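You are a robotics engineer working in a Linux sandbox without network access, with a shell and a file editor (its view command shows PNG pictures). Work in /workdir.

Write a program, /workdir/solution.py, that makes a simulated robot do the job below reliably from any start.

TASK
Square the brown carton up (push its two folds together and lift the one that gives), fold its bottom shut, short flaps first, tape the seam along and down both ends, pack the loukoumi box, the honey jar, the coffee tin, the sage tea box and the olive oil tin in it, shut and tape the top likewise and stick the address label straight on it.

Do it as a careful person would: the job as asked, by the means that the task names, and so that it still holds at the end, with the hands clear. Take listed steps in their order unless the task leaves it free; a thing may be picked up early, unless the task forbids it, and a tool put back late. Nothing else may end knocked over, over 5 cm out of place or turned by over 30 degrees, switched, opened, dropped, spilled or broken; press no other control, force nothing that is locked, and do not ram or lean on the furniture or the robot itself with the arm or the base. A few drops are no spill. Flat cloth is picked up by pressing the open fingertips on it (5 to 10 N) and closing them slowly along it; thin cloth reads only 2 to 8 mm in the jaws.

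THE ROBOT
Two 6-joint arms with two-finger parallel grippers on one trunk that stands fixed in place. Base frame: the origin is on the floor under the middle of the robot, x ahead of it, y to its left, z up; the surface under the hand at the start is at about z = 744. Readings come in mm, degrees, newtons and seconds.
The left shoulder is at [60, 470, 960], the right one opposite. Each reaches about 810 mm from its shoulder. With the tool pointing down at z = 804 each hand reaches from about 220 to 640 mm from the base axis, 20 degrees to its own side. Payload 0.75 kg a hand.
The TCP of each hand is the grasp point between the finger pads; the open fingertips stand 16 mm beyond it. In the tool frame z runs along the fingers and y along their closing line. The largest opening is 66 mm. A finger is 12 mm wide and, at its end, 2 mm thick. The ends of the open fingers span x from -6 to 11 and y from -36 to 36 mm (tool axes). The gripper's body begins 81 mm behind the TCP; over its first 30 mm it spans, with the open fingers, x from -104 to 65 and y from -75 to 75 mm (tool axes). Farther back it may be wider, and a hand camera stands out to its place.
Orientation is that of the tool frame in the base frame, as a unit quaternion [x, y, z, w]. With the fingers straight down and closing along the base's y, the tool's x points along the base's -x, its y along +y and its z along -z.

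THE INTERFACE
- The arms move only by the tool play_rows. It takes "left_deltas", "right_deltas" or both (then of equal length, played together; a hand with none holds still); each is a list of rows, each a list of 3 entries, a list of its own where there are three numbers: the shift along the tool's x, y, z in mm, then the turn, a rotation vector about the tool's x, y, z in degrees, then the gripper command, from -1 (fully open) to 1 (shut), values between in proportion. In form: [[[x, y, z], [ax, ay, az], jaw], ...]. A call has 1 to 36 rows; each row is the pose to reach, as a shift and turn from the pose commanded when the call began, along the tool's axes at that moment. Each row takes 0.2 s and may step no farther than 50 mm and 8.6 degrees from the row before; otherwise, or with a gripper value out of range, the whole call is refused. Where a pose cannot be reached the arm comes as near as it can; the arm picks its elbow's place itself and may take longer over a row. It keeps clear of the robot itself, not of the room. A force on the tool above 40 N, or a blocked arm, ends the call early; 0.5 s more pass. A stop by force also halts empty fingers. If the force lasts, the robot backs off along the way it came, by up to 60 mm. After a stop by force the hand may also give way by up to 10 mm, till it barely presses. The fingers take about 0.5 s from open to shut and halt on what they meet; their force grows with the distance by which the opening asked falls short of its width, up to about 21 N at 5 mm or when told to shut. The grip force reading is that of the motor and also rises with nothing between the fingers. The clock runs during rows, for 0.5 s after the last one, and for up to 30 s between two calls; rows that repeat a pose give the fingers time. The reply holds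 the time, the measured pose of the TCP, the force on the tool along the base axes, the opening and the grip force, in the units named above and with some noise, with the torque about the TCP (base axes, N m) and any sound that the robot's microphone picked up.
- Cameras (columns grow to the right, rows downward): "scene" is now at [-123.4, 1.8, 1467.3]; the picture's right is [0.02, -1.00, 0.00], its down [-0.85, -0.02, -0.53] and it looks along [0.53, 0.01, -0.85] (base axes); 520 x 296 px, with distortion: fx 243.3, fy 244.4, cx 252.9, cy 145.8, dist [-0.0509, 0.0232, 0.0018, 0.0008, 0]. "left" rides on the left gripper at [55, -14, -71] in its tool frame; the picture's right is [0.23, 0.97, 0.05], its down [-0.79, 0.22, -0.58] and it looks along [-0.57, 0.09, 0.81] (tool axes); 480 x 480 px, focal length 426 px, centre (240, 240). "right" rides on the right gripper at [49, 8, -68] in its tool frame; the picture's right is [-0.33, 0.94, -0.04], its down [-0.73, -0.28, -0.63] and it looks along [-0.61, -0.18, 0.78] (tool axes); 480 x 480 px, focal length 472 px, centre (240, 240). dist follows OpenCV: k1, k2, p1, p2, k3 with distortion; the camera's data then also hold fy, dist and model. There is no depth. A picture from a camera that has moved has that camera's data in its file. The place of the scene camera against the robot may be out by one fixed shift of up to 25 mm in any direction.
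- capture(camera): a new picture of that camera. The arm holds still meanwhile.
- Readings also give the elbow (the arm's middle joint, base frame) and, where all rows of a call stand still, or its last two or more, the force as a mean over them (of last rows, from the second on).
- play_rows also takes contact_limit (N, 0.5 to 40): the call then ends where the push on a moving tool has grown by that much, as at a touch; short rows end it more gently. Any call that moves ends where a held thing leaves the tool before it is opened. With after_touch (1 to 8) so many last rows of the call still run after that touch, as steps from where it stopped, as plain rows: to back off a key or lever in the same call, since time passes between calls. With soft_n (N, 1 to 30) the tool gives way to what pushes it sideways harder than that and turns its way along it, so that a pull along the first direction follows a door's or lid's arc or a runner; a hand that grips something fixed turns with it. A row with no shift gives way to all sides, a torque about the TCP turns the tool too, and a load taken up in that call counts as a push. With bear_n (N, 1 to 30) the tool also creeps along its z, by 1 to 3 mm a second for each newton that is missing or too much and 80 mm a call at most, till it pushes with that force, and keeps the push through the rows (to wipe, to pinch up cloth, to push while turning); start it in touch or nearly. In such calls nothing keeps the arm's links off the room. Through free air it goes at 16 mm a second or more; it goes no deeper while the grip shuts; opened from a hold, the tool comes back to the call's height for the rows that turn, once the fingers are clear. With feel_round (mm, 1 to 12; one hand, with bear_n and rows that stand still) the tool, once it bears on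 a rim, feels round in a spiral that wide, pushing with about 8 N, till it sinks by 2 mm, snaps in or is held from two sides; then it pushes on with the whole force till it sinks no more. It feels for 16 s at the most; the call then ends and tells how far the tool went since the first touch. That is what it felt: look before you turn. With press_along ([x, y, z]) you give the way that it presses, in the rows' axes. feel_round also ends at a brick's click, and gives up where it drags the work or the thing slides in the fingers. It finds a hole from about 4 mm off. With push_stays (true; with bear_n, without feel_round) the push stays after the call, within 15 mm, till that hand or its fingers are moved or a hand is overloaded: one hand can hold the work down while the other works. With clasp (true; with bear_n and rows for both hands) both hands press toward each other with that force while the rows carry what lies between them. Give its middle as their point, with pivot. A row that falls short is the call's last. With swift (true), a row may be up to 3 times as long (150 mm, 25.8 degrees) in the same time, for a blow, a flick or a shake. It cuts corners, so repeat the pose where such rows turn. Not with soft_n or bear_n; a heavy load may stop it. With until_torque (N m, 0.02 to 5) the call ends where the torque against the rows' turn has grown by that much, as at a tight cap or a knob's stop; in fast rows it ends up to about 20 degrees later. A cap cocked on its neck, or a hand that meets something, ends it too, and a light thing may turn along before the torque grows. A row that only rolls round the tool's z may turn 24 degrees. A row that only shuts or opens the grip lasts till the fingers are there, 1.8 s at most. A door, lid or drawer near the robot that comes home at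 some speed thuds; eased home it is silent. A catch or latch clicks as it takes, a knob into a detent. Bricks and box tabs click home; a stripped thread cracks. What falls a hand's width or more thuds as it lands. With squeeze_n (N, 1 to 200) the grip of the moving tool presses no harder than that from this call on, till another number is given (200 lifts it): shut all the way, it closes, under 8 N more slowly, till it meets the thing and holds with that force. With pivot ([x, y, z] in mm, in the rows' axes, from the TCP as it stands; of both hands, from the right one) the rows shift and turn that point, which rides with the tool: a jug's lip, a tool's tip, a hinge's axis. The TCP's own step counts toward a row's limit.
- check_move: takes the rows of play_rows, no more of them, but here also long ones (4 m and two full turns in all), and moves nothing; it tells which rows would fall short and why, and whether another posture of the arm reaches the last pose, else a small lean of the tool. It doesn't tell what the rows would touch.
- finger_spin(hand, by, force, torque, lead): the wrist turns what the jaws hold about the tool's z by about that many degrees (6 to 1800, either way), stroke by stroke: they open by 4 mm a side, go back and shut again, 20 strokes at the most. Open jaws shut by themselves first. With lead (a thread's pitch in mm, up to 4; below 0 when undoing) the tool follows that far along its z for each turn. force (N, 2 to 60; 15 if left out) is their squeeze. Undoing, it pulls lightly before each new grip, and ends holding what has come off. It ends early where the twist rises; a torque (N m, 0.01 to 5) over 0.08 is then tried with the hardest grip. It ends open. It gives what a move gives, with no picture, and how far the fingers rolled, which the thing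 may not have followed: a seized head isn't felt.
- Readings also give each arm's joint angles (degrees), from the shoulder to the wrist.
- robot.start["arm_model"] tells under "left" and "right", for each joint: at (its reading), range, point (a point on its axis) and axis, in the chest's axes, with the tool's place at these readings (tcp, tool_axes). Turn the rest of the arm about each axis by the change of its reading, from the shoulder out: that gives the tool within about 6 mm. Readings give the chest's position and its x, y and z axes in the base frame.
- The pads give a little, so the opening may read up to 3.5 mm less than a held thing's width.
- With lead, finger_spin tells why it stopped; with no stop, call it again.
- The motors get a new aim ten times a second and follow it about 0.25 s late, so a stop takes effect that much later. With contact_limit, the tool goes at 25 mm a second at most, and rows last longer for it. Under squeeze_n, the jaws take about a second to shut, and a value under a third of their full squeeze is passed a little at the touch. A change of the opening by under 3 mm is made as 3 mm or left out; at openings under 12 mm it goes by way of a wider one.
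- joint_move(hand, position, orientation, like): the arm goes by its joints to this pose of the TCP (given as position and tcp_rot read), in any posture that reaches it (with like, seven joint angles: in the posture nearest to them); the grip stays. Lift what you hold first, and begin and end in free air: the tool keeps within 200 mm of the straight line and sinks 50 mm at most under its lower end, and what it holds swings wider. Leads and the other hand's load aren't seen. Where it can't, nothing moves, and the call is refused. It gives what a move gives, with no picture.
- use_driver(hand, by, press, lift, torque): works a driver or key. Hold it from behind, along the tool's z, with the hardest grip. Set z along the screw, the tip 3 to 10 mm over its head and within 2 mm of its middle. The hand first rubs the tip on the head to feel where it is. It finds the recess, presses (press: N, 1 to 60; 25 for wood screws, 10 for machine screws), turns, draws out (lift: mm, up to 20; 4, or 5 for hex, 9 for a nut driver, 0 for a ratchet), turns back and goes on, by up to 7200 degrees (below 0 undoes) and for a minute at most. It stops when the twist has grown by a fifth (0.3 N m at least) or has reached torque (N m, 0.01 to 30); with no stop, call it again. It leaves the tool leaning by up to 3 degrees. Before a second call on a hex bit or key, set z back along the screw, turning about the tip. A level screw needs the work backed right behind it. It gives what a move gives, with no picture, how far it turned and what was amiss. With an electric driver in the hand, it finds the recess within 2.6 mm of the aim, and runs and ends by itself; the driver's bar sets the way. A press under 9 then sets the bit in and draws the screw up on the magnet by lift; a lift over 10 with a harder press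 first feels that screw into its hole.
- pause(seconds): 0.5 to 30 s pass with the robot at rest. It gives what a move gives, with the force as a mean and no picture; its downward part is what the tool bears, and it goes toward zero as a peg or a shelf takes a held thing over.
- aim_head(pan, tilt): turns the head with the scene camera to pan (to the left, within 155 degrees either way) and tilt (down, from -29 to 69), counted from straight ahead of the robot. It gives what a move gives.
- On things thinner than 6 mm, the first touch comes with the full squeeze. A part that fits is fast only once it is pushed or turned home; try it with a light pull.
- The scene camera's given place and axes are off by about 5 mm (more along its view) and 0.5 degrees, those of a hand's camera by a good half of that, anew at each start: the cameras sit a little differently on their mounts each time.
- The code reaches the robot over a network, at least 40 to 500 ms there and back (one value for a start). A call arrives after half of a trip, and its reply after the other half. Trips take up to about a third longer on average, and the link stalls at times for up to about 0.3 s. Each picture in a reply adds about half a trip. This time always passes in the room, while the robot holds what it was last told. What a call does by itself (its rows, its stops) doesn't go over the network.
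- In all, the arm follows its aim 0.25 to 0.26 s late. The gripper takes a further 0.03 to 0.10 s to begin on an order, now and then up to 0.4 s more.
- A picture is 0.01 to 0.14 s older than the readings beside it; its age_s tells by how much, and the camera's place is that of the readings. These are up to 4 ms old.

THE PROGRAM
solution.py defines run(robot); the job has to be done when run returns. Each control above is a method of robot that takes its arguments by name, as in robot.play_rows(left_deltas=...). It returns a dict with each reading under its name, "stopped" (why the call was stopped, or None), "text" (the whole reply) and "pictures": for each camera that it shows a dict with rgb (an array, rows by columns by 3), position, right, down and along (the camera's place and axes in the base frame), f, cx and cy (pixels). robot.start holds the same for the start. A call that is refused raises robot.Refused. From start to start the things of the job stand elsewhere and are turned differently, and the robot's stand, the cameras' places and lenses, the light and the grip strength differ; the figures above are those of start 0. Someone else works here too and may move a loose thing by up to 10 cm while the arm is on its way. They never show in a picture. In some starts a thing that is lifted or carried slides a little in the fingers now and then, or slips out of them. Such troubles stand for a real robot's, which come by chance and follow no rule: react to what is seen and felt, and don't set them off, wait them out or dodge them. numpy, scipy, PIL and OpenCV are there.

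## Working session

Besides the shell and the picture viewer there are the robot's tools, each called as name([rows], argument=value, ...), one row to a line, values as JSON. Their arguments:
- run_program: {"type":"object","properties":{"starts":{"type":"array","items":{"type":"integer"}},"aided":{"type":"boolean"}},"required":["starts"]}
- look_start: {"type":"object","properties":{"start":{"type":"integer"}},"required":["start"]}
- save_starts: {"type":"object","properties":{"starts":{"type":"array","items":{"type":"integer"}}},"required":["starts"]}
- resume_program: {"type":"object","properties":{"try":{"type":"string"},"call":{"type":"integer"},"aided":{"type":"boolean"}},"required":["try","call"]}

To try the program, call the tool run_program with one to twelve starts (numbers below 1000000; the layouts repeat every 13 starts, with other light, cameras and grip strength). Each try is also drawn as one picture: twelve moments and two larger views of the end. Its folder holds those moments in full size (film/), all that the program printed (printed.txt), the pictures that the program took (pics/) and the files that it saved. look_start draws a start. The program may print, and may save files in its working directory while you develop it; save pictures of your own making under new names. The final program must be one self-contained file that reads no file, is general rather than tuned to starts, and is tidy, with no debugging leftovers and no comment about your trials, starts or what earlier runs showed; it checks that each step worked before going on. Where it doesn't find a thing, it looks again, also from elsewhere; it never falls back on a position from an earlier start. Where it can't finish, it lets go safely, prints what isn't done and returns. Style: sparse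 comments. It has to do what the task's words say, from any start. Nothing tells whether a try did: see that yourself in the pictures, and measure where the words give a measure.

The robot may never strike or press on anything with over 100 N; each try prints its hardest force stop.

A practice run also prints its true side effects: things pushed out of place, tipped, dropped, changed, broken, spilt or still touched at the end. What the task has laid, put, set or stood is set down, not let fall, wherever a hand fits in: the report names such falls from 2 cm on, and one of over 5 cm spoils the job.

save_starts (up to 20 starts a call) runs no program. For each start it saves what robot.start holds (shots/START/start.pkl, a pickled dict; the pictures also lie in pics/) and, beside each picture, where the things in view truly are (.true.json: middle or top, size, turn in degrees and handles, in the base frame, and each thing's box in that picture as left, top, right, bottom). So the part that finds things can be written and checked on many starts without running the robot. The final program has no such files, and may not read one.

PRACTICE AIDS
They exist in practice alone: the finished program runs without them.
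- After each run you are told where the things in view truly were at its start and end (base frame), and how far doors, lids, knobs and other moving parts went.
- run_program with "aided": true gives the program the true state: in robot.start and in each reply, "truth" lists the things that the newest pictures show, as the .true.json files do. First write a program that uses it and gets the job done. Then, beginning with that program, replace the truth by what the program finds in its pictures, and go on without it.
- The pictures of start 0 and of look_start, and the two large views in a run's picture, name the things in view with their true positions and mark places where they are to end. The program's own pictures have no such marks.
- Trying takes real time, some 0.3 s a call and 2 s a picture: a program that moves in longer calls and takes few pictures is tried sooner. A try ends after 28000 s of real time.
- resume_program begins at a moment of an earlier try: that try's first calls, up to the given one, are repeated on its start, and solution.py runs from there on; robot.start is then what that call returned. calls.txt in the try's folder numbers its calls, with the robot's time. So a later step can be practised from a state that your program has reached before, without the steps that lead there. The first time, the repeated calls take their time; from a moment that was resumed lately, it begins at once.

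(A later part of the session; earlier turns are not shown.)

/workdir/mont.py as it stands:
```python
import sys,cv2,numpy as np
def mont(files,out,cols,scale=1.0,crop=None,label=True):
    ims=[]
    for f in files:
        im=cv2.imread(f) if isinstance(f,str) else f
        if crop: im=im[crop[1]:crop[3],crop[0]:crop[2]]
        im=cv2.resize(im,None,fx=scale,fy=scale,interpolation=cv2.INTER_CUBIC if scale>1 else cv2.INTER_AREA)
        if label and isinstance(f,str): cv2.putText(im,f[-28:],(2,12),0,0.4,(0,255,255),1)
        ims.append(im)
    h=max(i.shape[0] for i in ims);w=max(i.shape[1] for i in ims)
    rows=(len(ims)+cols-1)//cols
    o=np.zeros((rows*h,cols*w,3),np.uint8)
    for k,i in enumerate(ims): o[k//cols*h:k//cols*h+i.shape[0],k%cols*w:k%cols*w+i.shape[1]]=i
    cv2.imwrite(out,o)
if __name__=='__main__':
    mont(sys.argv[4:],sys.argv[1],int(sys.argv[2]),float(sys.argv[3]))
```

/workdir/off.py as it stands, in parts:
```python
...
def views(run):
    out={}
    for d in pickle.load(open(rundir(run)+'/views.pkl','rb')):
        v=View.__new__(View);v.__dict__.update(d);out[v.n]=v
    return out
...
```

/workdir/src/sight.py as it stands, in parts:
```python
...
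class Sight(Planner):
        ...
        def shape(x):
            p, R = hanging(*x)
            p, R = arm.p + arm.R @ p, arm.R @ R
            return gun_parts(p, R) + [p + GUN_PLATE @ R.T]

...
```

```bash
cd /workdir && cat src/job.py
```

```text
class Job(Labelling):
    def attempt(self, step, *args, tries=6):
        """Does the step, anew after a mishap.

        Where it finds no room, the hands may pass closer to things; where a mishap recurs, they take other paths."""
        mishaps = self.mishaps = []
        self.lenience = self.whim = 0
        while True:
            try:
                if mishaps:
                    self.let_go()
                    self.find_carton()
                return step(*args)
            except Trouble as why:
                mishaps.append(re.sub(r"\d", "", str(why)))
                if len(mishaps) == tries:
                    raise
                print(f"Once more, as {why}.")
                self.lenience += 3 * mishaps[-1].startswith("there is no")
                self.whim += 2 * (mishaps[-1] in mishaps[:-1] and "slipped" not in mishaps[-1])

    def let_go(self):
        """Puts back what the hands hold, but for the label, and takes them out of the way."""
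        boxes = [box for c in self.carton_states() for box in c.boxes()]
        for arm in self.arms:
            if arm.load and arm.width > 2:
                self.withdraw(arm, boxes)
                self.put_gun_back()
            arm.load, arm.push_at, arm.held = 0.0, np.zeros(3), label_balls(self.label if arm is self.left else None)
            if not arm.held:
                self.jaws(arm, jaw_for(arm.width + 12), squeeze_n=200)
            self.withdraw(arm, boxes)
        self.gun = None
        for arm in self.arms:
            self.park(arm, boxes, None if arm.held else OPEN)

    def find_things(self):
        self.survey()
        for name in THINGS:
            if name not in self.things:
                self.attempt(self.seek, name, tries=3)

    def best_place(self, places, steps, fair, patience=40):
        """Of these places, each with a cost, the one at which the steps can be done best."""
        found = []
        for cost, place in sorted(places, key=lambda place: place[0])[:10 * patience]:
            if len(found) >= patience or any(merit > fair - cost for merit, _ in found):
                break
            with suppress(Trouble):
                rehearsal = Rehearsal(self, self.carton)
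                steps(rehearsal, place)
                found.append((rehearsal.merit - cost, place))
        expect(found, "there is no room to work on the carton")
        self.rating = max(found, key=lambda f: f[0])
        return self.rating[1]

    def free_slide(self, goal):
        """Whether the carton can be slid there without meeting anything."""
        c = self.carton.flat
        rim = np.vstack([b.rim() for b in c.boxes()]) - c.middle
        path = np.array([c.middle + t * (goal.middle - c.middle) + rim @ turn_z(t * wrap(goal.yaw - c.yaw)).T
                         for t in np.linspace(0, 1, 5)])
        gaps = np.array([distance(path, [b]).min(1) for b in self.obstacles() if b is not PLATFORM])
        return (gaps >= np.minimum(gaps[:, :1] - 1, 15)).all() and path[-1, :, 0].min() > 165

    def place_for_squaring(self):
        c, places = self.carton.flat, []
        under_label = self.things[LABEL].box().rim() * [1, 1, 0] + c.p * Z
        for dx, dy, yaw in product(range(-140, 141, 20), range(-120, 121, 20), (c.yaw, -84, -93, -102)):
            k = c.moved(c.middle + vec(dx, dy, 0), turn_z(yaw - c.yaw))
            stretch = norm(k.p - 120 * k.R[:, 0] - shoulder("left"))
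            feet = [k.p + k.R @ vec(s, -55, 0) for s in (-130, 80, 290)]
            if stretch < 740 and all(self.table_at(p) > 8 for p in feet) and self.free_slide(k):
                away = np.hypot(dx, dy) + 3 * abs(yaw - c.yaw)
                cost = 1.5 * (away > 0) + 0.015 * away + 0.05 * max(stretch - 660, 0) + 0.1 * abs(yaw + 92)
                places.append((cost + 10 * (distance(under_label, k.boxes()).min() < 6), k))

        def steps(job, place):
            job.carton = place
            job.unfold()
            job.lock()
            if not np.allclose(place.p, c.p):
                self.plan_drag(place)

        return self.best_place(places, steps, -15.5)

    def at_best_spot(self, steps, near=(390, -160), patience=4):
        """Does the steps at the spot for the standing carton where they go best."""
        spots = []
        for x, y in product(range(340, 541, 25), range(-100, -301, -25)):
            p = vec(x, y, self.table + 30)
            room, edge = distance(p, sum(self.room.values(), [])), self.table_at(p)
            if edge > 95:
                spots.append((0.05 * norm(p[:2] - near) + 0.3 * max(180 - room, 0) + 0.15 * max(145 - edge, 0), p))
        return steps(self, self.attempt(self.best_place, spots, steps, 0, patience))

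    def square_up(self):
        for _ in range(5 * (self.carton.opening < 60)):
            goal = self.place_for_squaring()
            if np.allclose(goal.p, self.carton.p):
                break
            self.drag(goal)
        if self.carton.opening < 68:
            self.unfold()
            self.lock()

    def fold(self, spot):
        if self.carton.lying:
            self.stand_up(spot)
            self.fold_left_flap()
            self.let_go_of_flap()
        else:
            self.place(spot)
        if self.carton.head[FRONT] < 42:
            self.fold_flaps()
        expect(all(self.carton.head > vec(30, 60, 30, 60)), "the flaps are not all folded in")

    def tape(self, spot, slack):
        """The farther to the right the carton stands, the more it is turned to spare the right wrist."""
        spare = max(-175 - spot[1], 0) / 12 + self.lenience
        self.place(spot, max(slack - 3 * spare, 10), FACING - spare)
        self.lay_strip()

    def turn_over(self, spot):
        if self.carton.stand > 100:
            self.place(spot, 35)
            self.lay_over()

    def set_upright(self, spot):
        if self.carton.lying:
            self.stand_up(spot)
            self.let_go_of_flap()
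        self.place(spot, 30)

    def pack_at(self, spot, name):
        self.see_carton()
        self.place(spot, 30)
        self.pack(name)

    def shut(self, spot):
        self.attempt(self.fold, spot)
        self.attempt(self.tape, spot, 30)

    def tape_other_end(self, spot):
        self.carton = self.carton.half_turned()
        self.attempt(self.tape, spot, 12)
        self.attempt(self.turn_over, spot)

    def fill(self, spot):
        self.attempt(self.set_upright, spot)
        for name in GOODS:
            self.attempt(self.pack_at, spot, name)
        self.clasp = max(self.clasp, 11)

    def address(self, spot):
        self.attempt(self.place, spot)
        self.attempt(self.press_label, self.attempt(self.lay_label), tries=3)


class Rehearsal(Job):
    """Plans the steps without moving, to rate a place for the carton."""

    leeway = 0.0

    def __init__(self, job, carton):
        vars(self).update(vars(job), carton=carton, room=dict(job.room), things=dict(job.things), moved=set(),
                          merit=0.0, ratings={})
        self.left, self.right = self.arms = copy(job.left), copy(job.right)
        for arm in self.arms:
            self.travel(arm, arm.solve(vec(330, 480 * arm.side, 1040), DOWN))

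    def attempt(self, step, *args, **how):
        return step(*args)

    def choose(self, *args, **how):
        ways, q = super().choose(*args, **how)
        self.ratings[tuple(q[0])] = self.rating[0] - 1.5
        self.merit += how.get("here", False) * self.rating[0]
        return ways, q

    def travel(self, arm, goal, boxes=(), jaw=None, pace=1.0):
        self.merit += self.ratings.get(tuple(goal), 0)
        _, _, p, R = chain(arm.name, goal)
        way = Way(p + arm.trim[6:9], R, arm.aim.jaw if jaw is None else jaw)
        self.play({arm: [(way, goal, arm.trail, (p, R))]}, {})

    def play(self, rows, options):
        for arm, r in rows.items():
            arm.aim, arm.aim_q, arm.trail, arm.sent = r[-1]
            arm.p, arm.R, arm.width = arm.aim.p, arm.aim.R, 33 * (1 - arm.aim.jaw)

    def grasp(self, arm, name, width, *args):
        self.jaws(arm, jaw_for(width))

    def see_carton(self, *args, **how):
        return self.carton

    def see_thing(self, name):
        return self.note(self.things[name])

    def confirm(self, *args):
        return np.zeros(3)

    def see_gun(self):
        self.hang_gun(*hanging(*USUAL_HANG))

    def see_label(self, *args):
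        return np.zeros(3), 0.0

    def check_carton(self, *args):
        pass

    resume = check_thing = check_strip = check_carton
    spy = check_strip  # DEV


STEPS = {"finding the things": Job.find_things,
         "squaring the carton up": lambda job: job.attempt(job.square_up),
         "shutting and taping its bottom": lambda job: job.at_best_spot(Job.shut),
         "taping the bottom's other end": lambda job: job.at_best_spot(Job.tape_other_end),
         "packing": lambda job: job.at_best_spot(Job.fill, (420, -230), 1),
         "shutting and taping its top": lambda job: job.at_best_spot(Job.shut),
         "taping the top's other end": lambda job: job.at_best_spot(Job.tape_other_end),
         "sticking the label on straight": lambda job: job.at_best_spot(Job.address, job.carton.middle[:2])}


def run(robot):
    job, to_do = Job(robot), list(STEPS)
    try:
        while to_do:
            STEPS[to_do[0]](job)
            del to_do[0]
    except Exception as why:
        print(f"Stopped, as {why}. Not done: {', '.join(to_do)}.")
        job.label = None
    for _ in range(3):
        with suppress(Trouble):
            return job.let_go()
```

```bash
cd /workdir && ./lg 145:228 | sed -n '935,995p;1050,1112p' | cut -c1-170; ls runs/145_start228 runs/145_start228/film; cat pick.py
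```

```text
602 r p [363 -244 1066] e [-0.3 1.3 1.3] [0.2 -0.3 0.2] q [19 -9 108 37 70 18] F [0 0 1] w 21.7
603 !! rip
603 r p [364 -245 1063] e [0.3 0.5 2.3] [0.2 -0.1 0.3] q [19 -9 108 37 70 18] F [3 0 9] w 21.7
604 r p [364 -245 1063] e [0.2 0.3 1.1] [0.1 -0.1 0.3] q [19 -9 108 37 70 18] F [-3 -1 2] w 21.7
605 r p [363 -246 1062] e [-0.6 1 -0.6] [-0.1 0.2 0.4] q [19 -9 108 37 71 18] F [-3 0 -2] w 21.7
606 !! rip
606 r p [358 -281 1063] e [-2.1 0.9 -0.4] [0.1 0.1 0.5] q [13 -11 111 37 75 13] F [8 3 4] w 21.7
607 !! rip, rip, rip
607 r p [349 -393 1066] e [-1.5 2.6 -0.2] [-0 -0.1 0.7] q [-8 -14 112 35 88 -3] F [-6 2 -2] w 21.7
608 pic scene
 spy 608 (367 -173 796) y-95 t0 o90 H[90 90 90 90] roller s 109 z 0 o -1 lean 37 F -5 7 14 | -6 2 -2
609 r p [338 -527 920] e [-0 -1.1 3.8] [0.6 -0 -0.7] q [-45 28 118 53 105 -59] F [-6 2 4] w 21.7
610 r p [339 -539 882] e [1.1 -2.2 4.2] [0.9 -0.2 -0.9] q [-47 40 114 53 108 -65] F [-4 2 3] w 21.7
611 r p [338 -534 883] e [0.4 -2.8 5.3] [1.2 -0.3 -0.8] q [-46 39 115 54 108 -66] F [5 -16 -6] w 21.7
612 r p [338 -535 882] e [0.3 -2.2 5.7] [1.4 -0.1 -0.9] q [-46 40 115 53 108 -65] F [-4 -6 6] w 21.7
613 r p [337 -535 870] e [-0.5 -1.7 5 ] [1.4 0.1 -0.7] q [-46 42 114 53 107 -67] F [-4 -5 7] w 22.4
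614 r p [337 -536 861] e [-0.6 -1 7.3] [1.9 0.3 -0.6] q [-47 44 114 53 107 -67] F [-6 -4 10] w 22.8
615 r p [337 -536 855] e [-0.9 -0.2 10.7] [2.9 0.2 -0.6] q [-47 45 113 53 107 -68] F [-5 -3 16] w 23.4
 dbg 88 138 1
616 pic scene
 spy 616 (367 -173 796) y-95 t0 o90 H[90 90 90 90] roller s 129 z -6 o 5 lean 98 F -6 7 15 | -5 -3 16
617 r p [345 -439 1002] e [-1.2 -0.8 -2.4] [0 0.1 0.2] q [-17 -11 120 33 82 -16] F [0 -0 -10] w 22.8
618 !! snap
618 r p [347 -434 1041] e [-0.3 -1.5 -2 ] [-0.3 0.2 -0.1] q [-4 -14 111 15 86 4] F [-0 -0 -10] w 22.8
619 l p [381 -43 972] e [1 2.1 1.8] [-0.2 0.1 0.2] q [49 32 73 43 49 114] F [0 -2 -5] w 65.8
620 r p [296 -670 1024] e [-0.5 0.1 -1.6] [0.1 0.6 0.2] q [-41 -8 107 -0 85 -65] F [-6 6 -7] w 22.4
621 pic scene
622 pic right
 G 622 5 -36 230 0.65/152 0.56/145 true 0 -36 233
623 r p [376 -628 979] e [1.9 0.2 1.9] [-0.1 0.1 0.1] q [-42 -5 118 31 64 -80] F [1 -1 1] w 21.7
624 r p [295 -672 783] e [-1.8 -1.6 1.1] [-0.1 -0 0.1] q [-49 16 133 23 34 -92] F [-6 4 2] w 21.7
625 r p [295 -672 782] e [-1.6 -1.2 0.1] [-0.1 0.1 0.1] q [-48 16 133 23 33 -92] F [-4 4 3] w 66.1
626 r p [296 -670 880] e [-0.5 0.7 0 ] [0.2 0.2 0.5] q [-48 1 128 15 53 -82] F [-0 0 -7] w 66.1
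627 pic scene
 T 627 red tape gun 361 -617 774 0.83/118 err 4 1 2 tilt 0
 chose r 13 of 270 score -0.7 gap 120.8 tilt 16 toward 117 [3 -6 122 16 71 -100]
628 r p [332 -404 942] e [-1 0.2 -0.9] [0.4 0.4 -0.2] q [2 -6 122 16 74 -96] F [-0 0 -6] w 66.1
629 pic scene
630 pic left
631 pic right
 C 631 (367 -174 796) y-95 t0 o91 H[90 90 90 90] 0.90/570 err (0 -1 0) y0.5 o0 H[0 0 0 0]
 dbg 54 60 47 50 0
 chose r 13 of 270 score -0.2 gap 102.6 tilt 17 toward 116 [-1 -2 126 17 65 -106]
632 r p [331 -421 906] e [-0.2 2.2 2 ] [0.2 -0.1 0.3] q [-2 -2 126 17 68 -102] F [2 -0 4] w 66.1
633 pic scene
634 pic left
635 pic right
 C 635 (367 -174 796) y-94 t0 o91 H[90 90 90 90] 0.86/575 err (0 -1 0) y0.7 o0 H[0 0 0 0]
 dbg 54 60 47 53 0
 chose r 13 of 270 score -0.3 gap 119.8 tilt 7 toward -158 [18 -5 117 -1 75 -81]
636 r p [335 -385 955] e [-0.2 -2.3 0.1] [0.2 0.1 0.3] q [17 -5 117 -0 77 -78] F [-0 -1 -5] w 66.1
637 pic scene
638 pic left
639 pic right
 C 639 (367 -174 796) y-94 t0 o90 H[90 90 90 90] 0.87/546 err (0 -2 0) y0.7 o-0 H[0 0 0 0]
 dbg 68 70 47 53 0
639 TROUBLE lay_strip the tape does not lie along the seam and down the end
639 PRINT Once more, as the tape does not lie along the seam and down the end.
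== 639 let_go 2203s
640 l p [381 -43 972] e [0.9 2.2 1.8] [-0.1 0 0.2] q [49 32 73 43 49 114] F [2 -2 -6] w 65.8
641 r p [335 -384 956] e [-0.4 -1.1 0.7] [-0.2 -0 0.3] q [17 -5 117 -1 77 -77] F [-1 0 -5] w 66.1
 spy 676 (367 -173 796) y-95 t0 o90 H[90 90 90 90] roller s 114 z -0 o -5 lean 37 F 1 2 18 | -7 2 -5
677 !! rip
677 r p [357 -537 919] e [-0.4 -1.7 1.4] [-0.1 -0.5 0.1] q [-44 30 113 53 106 -57] F [-6 4 0] w 21.7
678 r p [357 -545 878] e [0.9 0.1 -0 ] [-0.2 -0.4 0.3] q [-45 41 109 54 109 -63] F [-5 5 -0] w 21.7
679 !! rip
679 r p [357 -544 879] e [0.4 -3.8 0.8] [0 -0.9 -0.2] q [-45 41 110 55 109 -63] F [5 -16 -10] w 21.7
680 !! rip
680 r p [357 -544 878] e [0.3 -2.7 1.7] [-0.1 -1.2 -0.4] q [-45 41 110 55 108 -64] F [-2 -7 1] w 21.7
681 r p [357 -544 867] e [-0.1 -1.2 1.6] [0.2 -0.7 -0 ] q [-45 43 109 54 108 -65] F [-6 -2 2] w 21.7
682 !! rip
682 r p [356 -544 856] e [-1 -0.2 2.1] [0.2 -0.7 0.3] q [-45 45 109 54 107 -66] F [-5 -1 2] w 21.7
683 r p [356 -544 846] e [-0.6 0.3 1.7] [0.3 -0.7 0.4] q [-45 47 108 53 107 -66] F [-4 -1 2] w 21.7
 dbg 88 137 -2
684 pic scene
 spy 684 (367 -173 796) y-95 t0 o90 H[90 90 90 90] roller s 137 z -62 o -16 lean 87 F 1 3 18 | -4 -1 2
685 r p [364 -448 1005] e [-0.9 -0 -0.4] [0.3 -0.1 0 ] q [-18 -7 117 35 83 -17] F [0 -1 -10] w 22.0
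686 !! snap
686 r p [366 -437 1050] e [0.6 -0.1 0.8] [0.2 -0.3 -0.2] q [-4 -11 106 15 86 4] F [0 -0 -11] w 22.0
687 l p [378 -43 969] e [1.2 1.7 -1.3] [-0.1 0 0.4] q [49 31 74 43 47 -66] F [1 -2 -6] w 65.8
688 r p [298 -668 1027] e [1.6 2.6 1.2] [-0 0.4 -0.1] q [-40 -9 107 -0 85 -64] F [-6 6 -8] w 21.7
689 pic scene
690 pic right
 G 690 36 -36 233 0.51/130 0.42/130 true 21 -37 237
691 r p [373 -627 988] e [1.5 2.9 3.6] [0.8 -0.1 -0.1] q [-46 -7 120 40 66 -88] F [2 -2 4] w 22.0
692 !! stopped in row 1 (right hand): the held thing left the tool; the commanded pose is now the measured one 
692 r p [371 -628 986] e [74.8 42.4 204.3] [12.3 -21.8 -0.2] q [-47 -6 121 41 65 -89] F [1 -0 0] w 0.0
692 TROUBLE lay_strip a move ended early (stopped in row 1 (right hand): the held thing left the tool)
692 PRINT Once more, as a move ended early (stopped in row 1 (right hand): the held thing left the tool).
== 692 let_go 2392s
693 l p [379 -43 971] e [1.4 2.2 0.6] [-0 0.1 0.1] q [49 31 74 43 48 -66] F [1 -1 -4] w 65.8
694 l p [379 -42 971] e [1.7 2.4 0.6] [-0 0.1 0.1] q [49 31 74 43 48 -66] F [0 -1 -4] w 65.8
695 r p [372 -628 985] e [0.2 0.1 -1.2] [0.3 0.2 -0 ] q [-47 -6 121 41 65 -89] F [-5 7 -3] w 0.0
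696 r p [372 -628 985] e [0.3 0.1 -1.1] [0.3 0.2 -0 ] q [-47 -6 121 41 65 -89] F [-5 5 -3] w 11.9
 chose l 0 of 1 score -0.6 gap 166.8 tilt 0 toward -180 [-2 -17 112 0 85 -2]
697 l p [329 480 1040] e [-0.8 0 0.3] [0.1 0.1 -0 ] q [-1 -17 112 0 83 -1] F [7 -1 2] w 65.8
 chose r 0 of 1 score -0.9 gap 166.9 tilt 0 toward -180 [-2 -16 111 0 85 -2]
698 r p [330 -480 1041] e [-0.4 0 0.7] [-0.1 -0.4 -0.1] q [-3 -17 112 0 87 2] F [-1 0 -6] w 66.1
 chose l 3 of 270 score -6.0 gap 31.9 tilt 3 toward -17 [63 32 43 -2 103 -36]
699 l p [301 22 1065] e [-0.8 -1 1 ] [-0 0.1 -0.2] q [63 32 42 -2 102 -35] F [-7 15 -8] w 65.8
700 pic left
 chose r 6 of 270 score -2.1 gap 34.5 tilt 75 toward 50 [-22 -35 149 83 68 71]
701 r p [323 -376 1066] e [0.5 1.8 1 ] [0.3 0.3 0.4] q [-22 -34 149 83 71 75] F [6 -1 1] w 66.1
702 pic right
 chose l 0 of 1 score -0.7 gap 166.8 tilt 0 toward -180 [-2 -17 112 0 85 -2]
703 l p [330 481 1039] e [-0.1 1.5 -0.5] [-0.2 0.1 0.1] q [-2 -17 112 0 83 -1] F [8 -0 3] w 65.8
 chose r 0 of 1 score -0.8 gap 27.0 tilt 0 toward -180 [-2 -16 111 0 85 -2]
704 r p [331 -479 1040] e [0.6 1.2 -0 ] [-0 -0 -0.2] q [-3 -16 112 0 88 2] F [-7 -0 -5] w 66.1
705 pic scene
 C 705 (367 -174 796) y-95 t0 o91 H[78 80 87 82] 0.86/685 0.95/53 err (-1 -2 0) y0.3 o1 H[-13 -10 -3 -8]
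== 705 lay_strip 2424s
706 pic scene
== 706 seek red tape gun 2425s
707 pic scene
 chose r 1 of 270 score -0.2 gap 79.6 tilt 21 toward 168 [-13 -15 130 -1 86 18]
708 r p [234 -513 952] e [0.1 -0.2 0.9] [0.1 0.5 0.1] q [-14 -14 130 -1 89 22] F [2 -0 2] w 66.1
709 pic right
 chose r 0 of 270 score -0.8 gap 66.4 tilt 20 toward 124 [-54 -19 132 1 86 -57]
710 r p [161 -602 955] e [0.1 1.3 -0.7] [0.3 0.3 -0.2] q [-54 -19 133 1 89 -52] F [4 -6 1] w 66.1
711 pic right
 chose r 0 of 1 score -0.5 gap 166.9 tilt 0 toward -180 [-2 -16 111 0 85 -2]
712 r p [331 -480 1040] e [1.3 -0.2 0.4] [-0.1 0.3 -0.2] q [-3 -16 111 -0 88 2] F [-6 1 -3] w 66.1
 T 712 red tape gun 737 -199 793 toppled 307 58 98 y176 0.05/126 0.64/127 None
712 TROUBLE lay_strip there is no room for the right hand (-inf mm)
runs/145_start228:
calls.txt
film
film.png
log.txt
pics
printed.txt
rec.pkl
seen.pkl
solution.py
states.pkl
views.pkl

runs/145_start228/film:
00_0s.png
01_855s.png
02_1088s.png
03_1191s.png
04_1285s.png
05_1341s.png
06_1428s.png
07_1460s.png
08_1542s.png
09_1581s.png
10_1627s.png
11_1647s.png
#!/usr/bin/env python3
"""pick.py RUN cols scale n1 n2 ... : chosen pictures"""
import sys,cv2,numpy as np,pickle,os
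from mont import mont
from sheet import rundir
V=pickle.load(open(rundir(sys.argv[1])+'/views.pkl','rb'));ims=[]
for n in map(int,sys.argv[4:]):
    v=V[n] if n<0 else min(V,key=lambda v:abs(v['n']-n));im=v['rgb'][:,:,::-1];c=v['hand'] or 'scene'
    if v['hand']: im=np.rot90(im,int(np.round(np.degrees(np.arctan2(v['R'][2,0],-v['R'][2,1]))/90))).copy()
    else:
        q=(np.array([400,-150,850])-v['p'])@v['R'];u=q[:2]/q[2]*v['focal']+v['centre'];w=int(v['focal'][0]*float(os.environ.get('Z',0.75)))
        im=cv2.resize(cv2.getRectSubPix(im.copy(),(w,w),tuple(u)),(480,480),interpolation=cv2.INTER_CUBIC)
    im=(255*(im/255.)**0.75).astype(np.uint8);cv2.putText(im,str(v['n'])+c[0],(3,26),0,1,(0,255,255),2);ims.append(im)
mont(ims,'/workdir/v/a.png',int(sys.argv[2]),float(sys.argv[3]))
```

```bash
cd /workdir && python3 - <<'E'
import pickle,cv2,numpy as np
from mont import mont
V=pickle.load(open('runs/145_start228/views.pkl','rb'))
ims=[]
for n in (707,709,711):
    v=[v for v in V if v['n']==n][0]
    im=v['rgb'][:,:,::-1].copy()
    if n==707: im=cv2.resize(im,None,fx=1.62,fy=1.62)
    ims.append(im)
h=480
cv2.imwrite('v/a.png',np.hstack([np.pad(i,((0,max(0,h-i.shape[0])),(0,0),(0,0)))[:h] for i in ims]))
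E
cat src/sight.py
```

```text
# ---------------------------------------------------------------- looking

# Postures from which the hands see the table with their joints spread widely.
SURVEY = {"left": [(-11, -29, 129, 15, 68, -82), (2, 7, 119, 52, 76, -38), (-6, 1, 123, -103, -26, -7),
                   (37, 40, 75, -88, -20, -14), (57, -41, 154, -65, 44, -9), (44, 5, 96, -39, 48, -19),
                   (53, 0, 93, -41, 81, -78), (49, 7, 119, 8, -20, -158), (69, 53, 45, -49, 97, -160),
                   (74, 40, 69, -91, 80, -22), (64, 32, 73, -10, 58, 75), (15, 1, 93, 44, 82, 77)],
          "right": [(-41, 10, 128, 45, 94, -19), (3, -6, 115, -26, 56, -117), (30, 34, 55, 7, 65, -114),
                    (69, 51, 48, -64, 101, -157), (52, -8, 97, -40, 86, -74), (48, 7, 134, -62, 80, 30),
                    (37, 6, 89, 9, 50, 66), (29, -4, 142, -82, -48, 158), (-15, 1, 130, 78, 48, 135),
                    (8, -10, 102, 46, 82, 78), (-31, -1, 118, 61, 67, 33), (-18, 12, 103, 74, 87, 3)]}


def clear_of_arms(view, arms):
    """The pixels that the robot and what it holds do not cover."""
    mask = np.zeros(view.free.shape, np.uint8)
    for arm in arms:
        centres, radii, _ = arm_balls(arm, arm.true_q, arm.width)
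        depth = (centres - view.p) @ view.R[:, 2]
        sizes = (radii + (5 if view.hand == arm.name else 13)) * view.focal[0] / np.maximum(depth, 1)
        for u, size in zip(view.project(centres)[depth > radii + 8], sizes[depth > radii + 8]):
            cv2.circle(mask, tuple(u.round().astype(int).tolist()), int(size) + 1, 1, -1)
    if not view.hand:
        cv2.fillPoly(mask, [view.project([(x, y * side, 830) for x, side in ((155, 1), (-20, -1))
                                          for y in range(-700, 701, 100)]).round().astype(np.int32)], 1)
    return mask == 0


def lid_ahead(thing, views):
    """Of a toppled jar or tin, the lid is the less red end."""
    if not thing.toppled or thing.name not in CYLINDERS:
        return thing
    ends = thing.p + (grid((0.43, -0.35), (-0.15, 0, 0.15), [0.48]) * thing.size) @ turn_z(thing.yaw).T
    red = sum(pick(v.free, v.project(ends)).min() * pick(v.tones[..., 0], v.project(ends)) for v in views)
    return thing.at(thing.p, thing.yaw + 180 * (red[:3].sum() > red[3:].sum()))


class Sight(Planner):
    def __init__(self, robot):
        super().__init__(robot)
        self.cameras = self.carton = self.gun = self.gun_home = self.label = None
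        self.tints, self.things, self.moved, self.clutter = {}, {}, set(), np.zeros((0, 2))
        self.sights, self.guesses = [], []

    def look(self, arm=None):
        view = super().look(arm)
        if self.cameras:
            self.cameras.place([view])
            balance(view, *self.tints[view.hand])
        view.free = clear_of_arms(view, self.arms)
        return view

    def tour(self):
        self.table = 744.0
        self.room = {"low": [Box((500, 0, 770), np.eye(3), (900, 2400, 160))],
                     "far": [Box((850, 0, 880), np.eye(3), (420, 2400, 270))]}
        for arm in self.arms:
            self.park(arm, jaw=OPEN)
        self.call("aim_head", pan=-9, tilt=50)
        views = []
        for arm in self.arms:
            for q in SURVEY[arm.name]:
                self.travel(arm, vec(*q))
                views.append(self.look(arm))
            self.park(arm)
        return views + [self.look()]

    def survey(self):
        views = self.tour()
        found = adjust(views[:-1], feature_tracks(views[:-1]))
        expect(found, "the hand cameras show too little to calibrate the arms")
        self.cameras = Cameras(*found)
        self.cameras.place(views)
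        self.take_stock(views)
        for arm in self.arms:
            arm.trim = self.cameras.x[self.cameras.columns(arm.name)]
            self.jump(arm, arm.aim.p, arm.aim.R, arm.solve(arm.aim.p, arm.aim.R, arm.aim_q))

    def take_stock(self, views):
        """Finds the table's colour and all things, and trues the cameras on them."""
        middle = grid(range(330, 720, 8), range(-620, 380, 8), [self.table])
        self.tints = {hand: table_tint([v for v in views if v.hand == hand], middle) for hand in (*SIDE, None)}
        for v in views:
            balance(v, *self.tints[v.hand])
        flat = find(carton_model(Carton((400, -150, self.table + BOARD), turn_z(-90), 2.7), 0.1, height=10), views[::2],
                    range(-160, 200, 20), range(-140, 160, 20), range(-40, 41, 8), reaches=(35, 25, 18, 12, 8, 5))
        fit([flat], views, (30, 20, 12, 8), self.cameras)
        expect(flat.match > 0.3, "the carton is not to be seen")
        self.table = flat.carton(flat.x).p[2] - BOARD
        models, missing = [], THINGS
        for _ in range(2):
            rest = without(views, flat.shape(flat.x))
            found = {name: self.search(name, rest) for name in missing}
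            models += [m for m in found.values() if m.match > 0.35]
            missing = [name for name, m in found.items() if m not in models]
            if found:
                fit([flat, *models], views, (8, 5, 4, 3), self.cameras)
        self.carton = flat.carton(flat.x)
        self.table = self.carton.p[2] - BOARD
        leaflet = find(leaflet_model(self.table), rest, range(560, 1060, 20), range(-500, 200, 20), range(-24, 25, 12),
                       reaches=(80, 60, 45, 30, 18, 12, 8))
        R = turn_z(leaflet.x[2]) @ turn_y(29)
        self.room = {"leaflet": [Box(vec(*leaflet.x[:2], self.table) + R @ vec(60, 0, 151), R, (140, 450, 320))]}
        for m in models:
            self.note(m.thing(m.x))
        self.map_table(views)
        return flat, leaflet, models  # DEV

    def search(self, name, views, fallen=False):
        """Looks for a thing wherever such a thing may be; with fallen, also for it lying on another side."""
        def model(size, toppled=0):
            thing = Thing(name, (0, 0, self.table + (75.5 if name == LABEL else size[2] / 2)), 0, size, toppled)
            return thing_model(thing, 0.001 if name in self.things else 0.06)

        if name == LABEL:
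            return find(model((76, 114, 0.2)), views, range(350, 800, 10), range(-120, 400, 10), range(-135, -44, 15))
        if name == GUN:
            left, turned = (-100, 265) if fallen else (-330, 109)
            area = views, range(230, 780, 16), range(-780, left, 16), range(-84, turned, 12)
            found = [find(model((307, 58, 98) if roll % 180 else (307, 125, 58), roll), *area, range(-60, 61, 20))
                     for roll in GUN_RESTS if fallen or not roll]
            return max(found, key=lambda m: m.match * m.hits)
        a, b, h = size = self.things[name].upright().size if name in self.things else GOODS[name][0]
        area = views, range(200, 800, 8), range(-260, 520, 8)
        found = [find(model(size), *area, spins=range(0, 180, 180 if a == b else 30))]
        if fallen and found[0].match < 0.75:
            found += [find(model(side, h > a), *area, spins=range(0, 180, 30))
                      for side in ({(h, a, b), (h, b, a)} if h > a else [(a, h, b)])]
        return max(found, key=lambda m: m.match + 0.08 * (m is found[0]))

    def note(self, thing):
        R = turn_z(thing.yaw)
        self.things[thing.name], self.room[thing.name] = thing, [thing.box()]
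        if thing.name == GUN and not thing.toppled:
            self.room[GUN] = [Box(thing.p + R @ vec(*at, 0), R, size) for at, size in GUN_BLOCKS]
        if thing.name == LABEL:
            self.room["feeder"] = [Box(thing.p + R @ vec(0, 25.5, -38.5), R, (120, 118, 74))]
        return thing

    def map_table(self, views):
        """Notes the places at which there is no table, or something unknown on it."""
        xs, ys = range(100, 1000, 10), range(-1000, 800, 10)
        places = grid(xs, ys, [self.table])
        seen = np.array([pick(v.free, v.project(places)) * (1 if v.hand else 2) for v in views])
        blue = np.array([pick(painted(v, ("table",)), v.project(places)) for v in views])
        bare = ((seen * blue).sum(0) > 0.4 * seen.sum(0) + 0.1).reshape(len(xs), -1).astype(np.uint8)
        _, parts, stats, _ = cv2.connectedComponentsWithStats(cv2.morphologyEx(bare, cv2.MORPH_OPEN, np.ones((4, 4))))
        large = 1 + np.flatnonzero(stats[1:, 4] > 0.25 * stats[1:, 4].max())
        top = cv2.fillConvexPoly(0 * bare, cv2.convexHull(cv2.findNonZero(np.isin(parts, large).astype(np.uint8))), 1)
        known = (distance(places, self.obstacles() + self.carton.boxes()) < 60).reshape(bare.shape)
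        strange = cv2.morphologyEx(((bare == 0) & ~known).astype(np.uint8), cv2.MORPH_OPEN, np.ones((3, 3)))
        self.clutter = places[((top == 0) | (strange > 0)).ravel(), :2]

    def table_at(self, p):
        return np.linalg.norm(self.clutter - p[:2], axis=1).min() - 5

    def room_at(self, p):
        return min(self.table_at(p), distance(p, self.obstacles()))

    def glance(self, target, radius):
        """Pictures from the head and from each hand that faces the target."""
        views = [self.look()]
        for arm in self.arms:
            to = (target - arm.p) @ arm.R - arm.mount[0]
            if unit(to) @ arm.mount[1][:, 2] > cosd(24 + np.degrees(np.arctan2(radius, norm(to)))):
                views.append(self.look(arm))
        return views

    def others(self, name=None):
        """The shapes of what stands on the table, but for one thing."""
        models = [thing_model(thing) for key, thing in self.things.items() if key != name and key in self.room]
        return [part for m in models for part in m.shape(m.x)]

    def see_carton(self, opening=1.5):
        c = self.carton
        flaps = [0.1 if angle > 89.5 or not c.ajar else 0.6 + abs(angle) / 12 for angle in c.head]
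        model, views = carton_model(c, opening, flaps), without(self.glance(c.middle, 110), self.others())
        best = copy(model)
        fit([best], views, (26, 20, 14, 10, 7, 5, 3))
        if best.match < 0.6:
            span = range(-140, 141, 14)
            best = max(best, find(model, views, span, span, range(-30, 31, 10)), key=lambda m: m.match)
        expect(best.match > 0.45, "the carton is not as expected")
        self.carton, self.sights, self.guesses = best.carton(best.x), views, []
        return self.carton

    def carton_states(self):
        """The states that the carton may be in once it is let go."""
        states = [c for c in (self.carton, *self.guesses) if c]
        for c in states[:1]:
            if not c.lying:
                states += [c.folded(*flaps) for flaps in ((0, 50, 0), (0, 86, 52), (52, 86, 52))]
            elif c.stand > 100:
                states += [c.flat, c.but(opening=15), c.but(opening=40), c.but({(LEFT, HEAD): 36}, 81)]
        return states

    def find_carton(self):
        """After a mishap: which of the states that the carton may be in it is in, and where."""
        found = []
        at = vec(*self.carton.middle[:2], self.table + 60)
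        boxes = [Box((450, -170, self.table), np.eye(3), (440, 500, 540))]
        hands = [self.look(self.face(arm, at + vec(-70, 250 * arm.side, 330), at, boxes)) for arm in self.arms]
        for arm in self.arms:
            self.park(arm, boxes)
        view = self.look()
        views, span = without([view, *hands], self.others()), range(-140, 141, 14)
        for c in self.carton_states():
            flaps = [8 if c.ajar and min(c.head) < 89.5 else 0.1] * 4
            model = find(carton_model(c, 0.1 + 4 * c.ajar, flaps), views, span, span, range(-40, 41, 10))
            found.append((model.match, model.carton(model.x)))
        match, carton = max(found, key=lambda f: f[0])
        expect(match > 0.45, "the carton is not as expected")
        self.carton, self.guesses = carton, []
        self.track_things(view)

    def check_carton(self):
        """Makes sure that nobody has moved the carton or put something in the hands' way."""
        c, view = self.carton, self.look()
        model = carton_model(c, 0.5, [0.1 + abs(angle) / 20 for angle in c.head])
        fit([model], without([view], self.others()), (20, 14, 10, 7, 5))
        self.debug("still", 100 * model.match, model.tries, model.x[:3])  # DEV
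        expect(model.match > 0.3 and norm(model.x[:3] * [1, 1, 2]) < 10 or model.tries < 40, "the carton has moved")
        for thing in self.track_things(view):
            expect(all(norm(thing.p - arm.p) > 260 for arm in self.arms), f"the {thing.name} has moved")

    def track_things(self, view):
        """Notes the things that have been moved, and gives them."""
        views, found = without([view], carton_parts(self.carton)), []
        for name in self.things.keys() & self.room.keys():
            old = thing_model(self.things[name])
            fit([old], views, (6, 5))
            if old.match < 0.3 and old.tries > 14:
                new = self.search(name, without(views, self.others(name)))
                if new.match > 0.5 and new.hits > old.hits + 16 and 12 < norm(new.x[:2] - old.mean[:2]) < 130:
                    self.debug("lost", name, 100 * new.match, new.x[:3], self.things[name].p)  # DEV
                    found.append(self.note(new.thing(new.x)))
                    self.moved.add(name)
        return found

    def contrast(self, patch, around, weights):
        """How much a patch of the carton (in its axes) stood out in the latest pictures."""
        c, found = self.carton, [0]
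        for v in self.sights:
            pixels = [v.project(c.middle + points @ c.R.T) for points in (patch, around)]
            normal = c.R @ (np.sign(patch[0]) * (np.ptp(patch, axis=0) == 0))
            seen = [pick(v.tones @ weights, u)[pick(v.free, u) > 0.99] for u in pixels]
            facing = unit(v.p - c.middle - c.R @ patch[0]) @ normal > 0.25
            if facing and all(len(s) > 0.4 * len(u) for s, u in zip(seen, pixels)):
                found.append(np.median(seen[0]) - np.median(seen[1]))
        return max(found)

    def see_thing(self, name):
        """Where the thing is now; if it has been moved, the hands have a closer look."""
        if name in self.things.keys() - self.moved and self.in_place(name, [self.look()]):
            return self.note(self.things[name])
        self.moved.discard(name)
        return self.seek(name)

    def in_place(self, name, views, slack=8, least=14):
        """False only where the pictures show that it is not."""
        model = thing_model(self.things[name])
        model.spread[:3] = 8
        fit([model], without(views, carton_parts(self.carton)), (12, 8, 5))
        return model.match > 0.35 and norm((model.x - model.mean)[:2]) < slack or model.tries < least

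    def check_thing(self, name):
        if not self.in_place(name, self.glance(self.things[name].p, 30), 10, 24):
            self.moved.add(self.note(self.things[name]).name)
            raise Trouble(f"the {name} has moved")

    def seek(self, name):
        boxes, views = self.carton.boxes() + [Box((500, 0, self.table), np.eye(3), (900, 2000, 160))], []
        self.room.pop(name, None)
        for arm in self.arms:
            self.park(arm, self.carton.boxes(), OPEN)
        views.append(self.look())
        for sight in ([], [(400, 250), (600, 200)], [(400, -100), (600, -100), (450, -550)]):
            for x, y in sight:
                at = vec(x, y, self.table)
                views.append(self.look(self.face(self.left if y > 0 else self.right, at + vec(-90, 0, 380), at, boxes)))
            model = self.search(name, without(views, carton_parts(self.carton) + self.others(name)), True)
            if model.match > 0.25:
                at = model.thing(model.x).p
                arm = self.left if at[1] > 0 else self.right
                for side in (-40, 40):
                    eye = at + 130 * turn_z(heading(shoulder(arm.name) - at) + side)[:, 0] + 240 * Z
                    views.append(self.look(self.face(arm, eye, at, boxes)))
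                self.park(arm, boxes)
                model = self.search(name, without(views, carton_parts(self.carton)), True)
                if model.match > 0.4:
                    return self.note(lid_ahead(model.thing(model.x), views))
        raise Trouble(f"the {name} is not to be seen")

    def confirm(self, arm, thing, slack=12):
        """By how much the thing lies off its noted place, as the hand above it sees it."""
        model = thing_model(thing)
        model.spread[:3] = 6
        model.spread[5] += 1.7 * (thing.name in GOODS)
        views = [self.look(arm), self.look()] if thing.name == GUN else [self.look(arm)]
        views = without(views, carton_parts(self.carton))
        fit([model], views, (14, 10, 6, 4, 3))
        seen = self.things[thing.name] = thing.at((*model.x[:2], thing.p[2]), model.thing(model.x).yaw)
        gone = model.match < 0.15 and model.tries > 15 and filled(views[0], model) < 0.6 / (1 + self.whim)
        if gone or max(norm(seen.p - thing.p), abs(seen.yaw - thing.yaw)) > slack:
            self.moved.add(self.note(seen).name)
            raise Trouble(f"the {thing.name} has moved")
        return seen.p - thing.p

    def see_gun(self):
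        """How the gun hangs in the jaws, but for its droop, which goes when the roller bears."""
        arm = self.right

        def shape(x):
            p, R = hanging(*x)
            p, R = arm.p + arm.R @ p, arm.R @ R
            return gun_parts(p, R) + [p + GUN_PLATE @ R.T]

        arm.held = []
        views = [self.look(), self.look(arm)]
        views[1].free = clear_of_arms(views[1], [arm])
        usual, slid = (Model(shape, vec(0, by, 0, 0) + USUAL_HANG, [3, 5, 5, 1], "orange", "red") for by in (0, 55))
        for model in usual, slid:
            model.covered = True
            fit([model], views, (26, 20, 14, 10, 7, 5, 3, 2))
        model = usual if filled(views[1], usual) > 0.72 * filled(views[1], slid) else slid
        self.hang_gun(*hanging(*model.x[:3]))
        expect(model.match > 0.15 and model.x[1] < 30 and 15 < arm.width < 30, "the tape gun has slipped in the hand")

    def hang_gun(self, p, R):
        self.gun, self.right.held = (p, R), [(*(p + R @ ball[:3]), ball[3]) for ball in GUN_BALLS]
```

View /workdir/v/a.png

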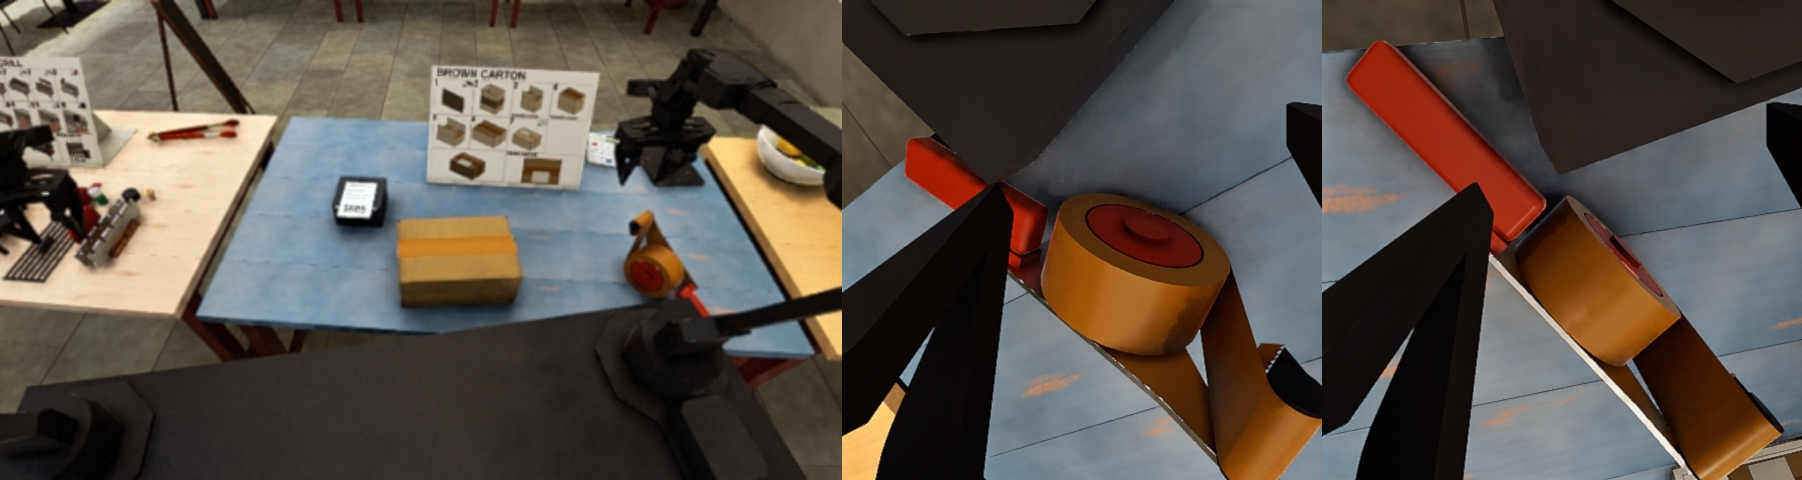

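```bash
cd /workdir && for d in runs/13[0-9]_* runs/14[0-9]_*; do [ -f $d/log.txt ] && grep -h "roller s" $d/log.txt | sed -E 's/.*roller s ([-0-9]+) z ([-0-9]+) o ([-0-9]+) lean ([-0-9]+).*/\1 \2 \3 \4/' | paste - - | awk -v d=${d#runs/} '{printf "%s: %s | ", (NR==1?d:""), $0} END{if(NR)print ""}'; done | tr '\t' ' ' | head -60; cat off.py | head -70
```

```text
145_start222: 103 -0 4 39 136 -83 1 82 | : 114 0 5 37 137 -84 3 82 | : 108 -0 1 38 137 -79 -3 82 | : 106 0 0 39 136 -78 2 82 | 
145_start224: 116 1 -1 36 132 -66 -3 87 | : 114 0 -1 36 133 -69 -0 87 | : 113 1 -4 36 136 -61 -6 87 | : 108 0 -5 37 136 -82 -9 82 | 
145_start228: 106 1 6 38 132 -59 5 88 | : 109 0 4 38 133 -62 2 88 | : 112 -0 4 37 136 -65 3 86 | : 109 0 -1 37 129 -6 5 98 | : 114 -0 -5 37 137 -62 -16 87 | 
145_start58: 106 0 -0 38 136 -61 2 88 | : 107 1 -2 38 136 -63 0 87 | : 111 1 2 37 136 -63 3 87 | : 107 -0 -2 37 137 -63 0 87 | 
145_start59: 101 0 2 41 136 -83 -2 82 | : 107 -0 2 38 136 -80 -1 82 | : 112 0 4 37 137 -82 2 82 | : 108 0 -2 38 136 -80 -3 82 | 
145_start60: 112 1 -1 37 136 -66 -1 86 | : 111 1 1 38 134 -64 -4 87 | : 111 1 -4 37 135 -66 -2 85 | : 110 0 -2 38 137 -74 -6 84 | 
import pickle,sys,os,glob
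from sheet import rundir
from mont import mont
for f in ('kin','calib','motion','plan','carton','fit','sight','square','turn','pack','shut','tape','label','job'): exec(open(f'/workdir/src/{f}.py').read())
np.set_printoptions(precision=1,suppress=True,linewidth=190)
def views(run):
    out={}
    for d in pickle.load(open(rundir(run)+'/views.pkl','rb')):
        v=View.__new__(View);v.__dict__.update(d);out[v.n]=v
    return out
def ortho(v,o,e1,e2,r1,r2,s=3,grid=20):
    A,B=np.meshgrid(np.arange(r1[0],r1[1],1/s),np.arange(r2[1],r2[0],-1/s))
    u=v.project(o+A.reshape(-1,1)*e1+B.reshape(-1,1)*e2).astype(np.float32).reshape(*A.shape,2)
    im=cv2.remap(v.rgb[:,:,::-1],u,None,cv2.INTER_CUBIC);im=(255*(im/255.)**.7).astype(np.uint8);g=im.copy()
    for k in range(-1000,1000,grid):
        x=int((k-r1[0])*s);y=int((r2[1]-k)*s)
        cv2.line(g,(x,0),(x,9999),(0,255,0),1);cv2.line(g,(0,y),(9999,y),(0,255,0),1)
    im=cv2.addWeighted(im,.75,g,.25,0)
    for k in range(-1000,1000,grid):
        cv2.putText(im,str(k),(int((k-r1[0])*s),10),0,.35,(0,255,255));cv2.putText(im,str(k),(0,int((r2[1]-k)*s)),0,.35,(0,255,255))
    return im
import json
def shot(st):
    S=pickle.load(open(f'/workdir/shots/{st}/start.pkl','rb'));TR={}
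    for f in glob.glob(f'/workdir/shots/{st}/pics/*.true.json'):
        d=json.load(open(f))
        for t in (d if isinstance(d,list) else d['things']): TR[t['name']]=t
    return S,TR
def cal(s):
    d=pickle.load(open(f'/workdir/cal/{s}.pkl','rb'));V=[]
    for k in d['V']:
        v=View.__new__(View);v.__dict__.update(k);v.told=(v.p,v.R);v.maps={};V.append(v)
    d['V']=V;return d
def crop(v,m,size=240,reach=4,paint=False,pad=1.25):
    P=m.points(m.x);W,n=outline(v,m.shape(m.x),m.covered)
    if len(n)<8: return None
    u=W@v.project(P);c=(u.min(0)+u.max(0))/2;w=np.ptp(u,axis=0).max()*pad+10;k=size/w
    A=np.array([[k,0,size/2-k*c[0]],[0,k,size/2-k*c[1]]])
    src=(255*(v.rgb[:,:,::-1]/255.)**.75).astype(np.uint8) if not paint else np.dstack([(painted(v,m.paints)*255).astype(np.uint8)]*3)
    src=src.copy();src[~v.free]=src[~v.free]//2+np.uint8([60,0,60])
    im=cv2.warpAffine(src,A,(size,size),flags=cv2.INTER_CUBIC)
    for p in u: cv2.circle(im,tuple((p*k+A[:,2]).round().astype(int)),1,(0,255,0),-1)
    for p in edges(v,m,reach)[2]: cv2.circle(im,tuple((p*k+A[:,2]).round().astype(int)),0,(0,0,255),-1)
    cv2.putText(im,str(getattr(v,'n',''))+(v.hand or 's')[0],(2,12),0,.45,(0,255,255));return im
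class NoRobot:
    class Refused(Exception): pass
    def __init__(s,st): s.start=shot(st)[0]
def stock(s,cls=None):
    d=cal(s);V=d['V'];g=(cls or Sight)(NoRobot(s));g.table=744.;g.cameras=Cameras(d['trims'],d['cov']);return (g,V,d['TR'],*g.take_stock(V))
def job(s):
    g=Job.__new__(Job);vars(g).update(pickle.load(open(f'/workdir/cal/g{s}.pkl','rb')));return g
WHY=[]
def why(g=None):
    """explain failures of choose"""
    old=Planner.choose
    def new(s,arm,options,boxes=(),width=None,*a,**k):
        try: return old(s,arm,options,boxes,width,*a,**k)
        except Trouble as e:
            if not options: raise
            p,R=np.array([[w.p for w in o] for o in options]),np.array([[w.R for w in o] for o in options]);q=postures(arm.name,p-arm.trim[6:9],R);q=q.reshape(-1,*q.shape[2:])
            m=margin(q-arm.trim[:6]).min(-1);ok=(m>2.5)&(np.abs(q[...,4]).min(-1)>8)&(np.abs(np.diff(q,axis=1)).max((1,2),initial=0)<75)
            if not ok.any(): qq=q[m.argmax()];mm=np.minimum(qq-LIMITS[:,0],LIMITS[:,1]-qq);WHY.append((arm.name[0],'lim',round(m.max()),*map(int,np.unravel_index(mm.argmin(),mm.shape))));raise
            best=None
            for qq in q[ok][:60]:
                worst=[]
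                for i,x in enumerate(qq):
                    c,r,l=arm_balls(arm,x,arm.width if width is None else width)
                    bs=boxes[i] if len(boxes) and isinstance(boxes[0],list) else boxes
                    for n,b in [('platform',PLATFORM)]+[(n,b) for n,v in s.room.items() for b in v]+list(enumerate(bs)):
                        d=np.where(l>b.touch,distance(c,[b])-r,999);worst.append((round(d.min()),i,str(n),int(d.argmin())))
```

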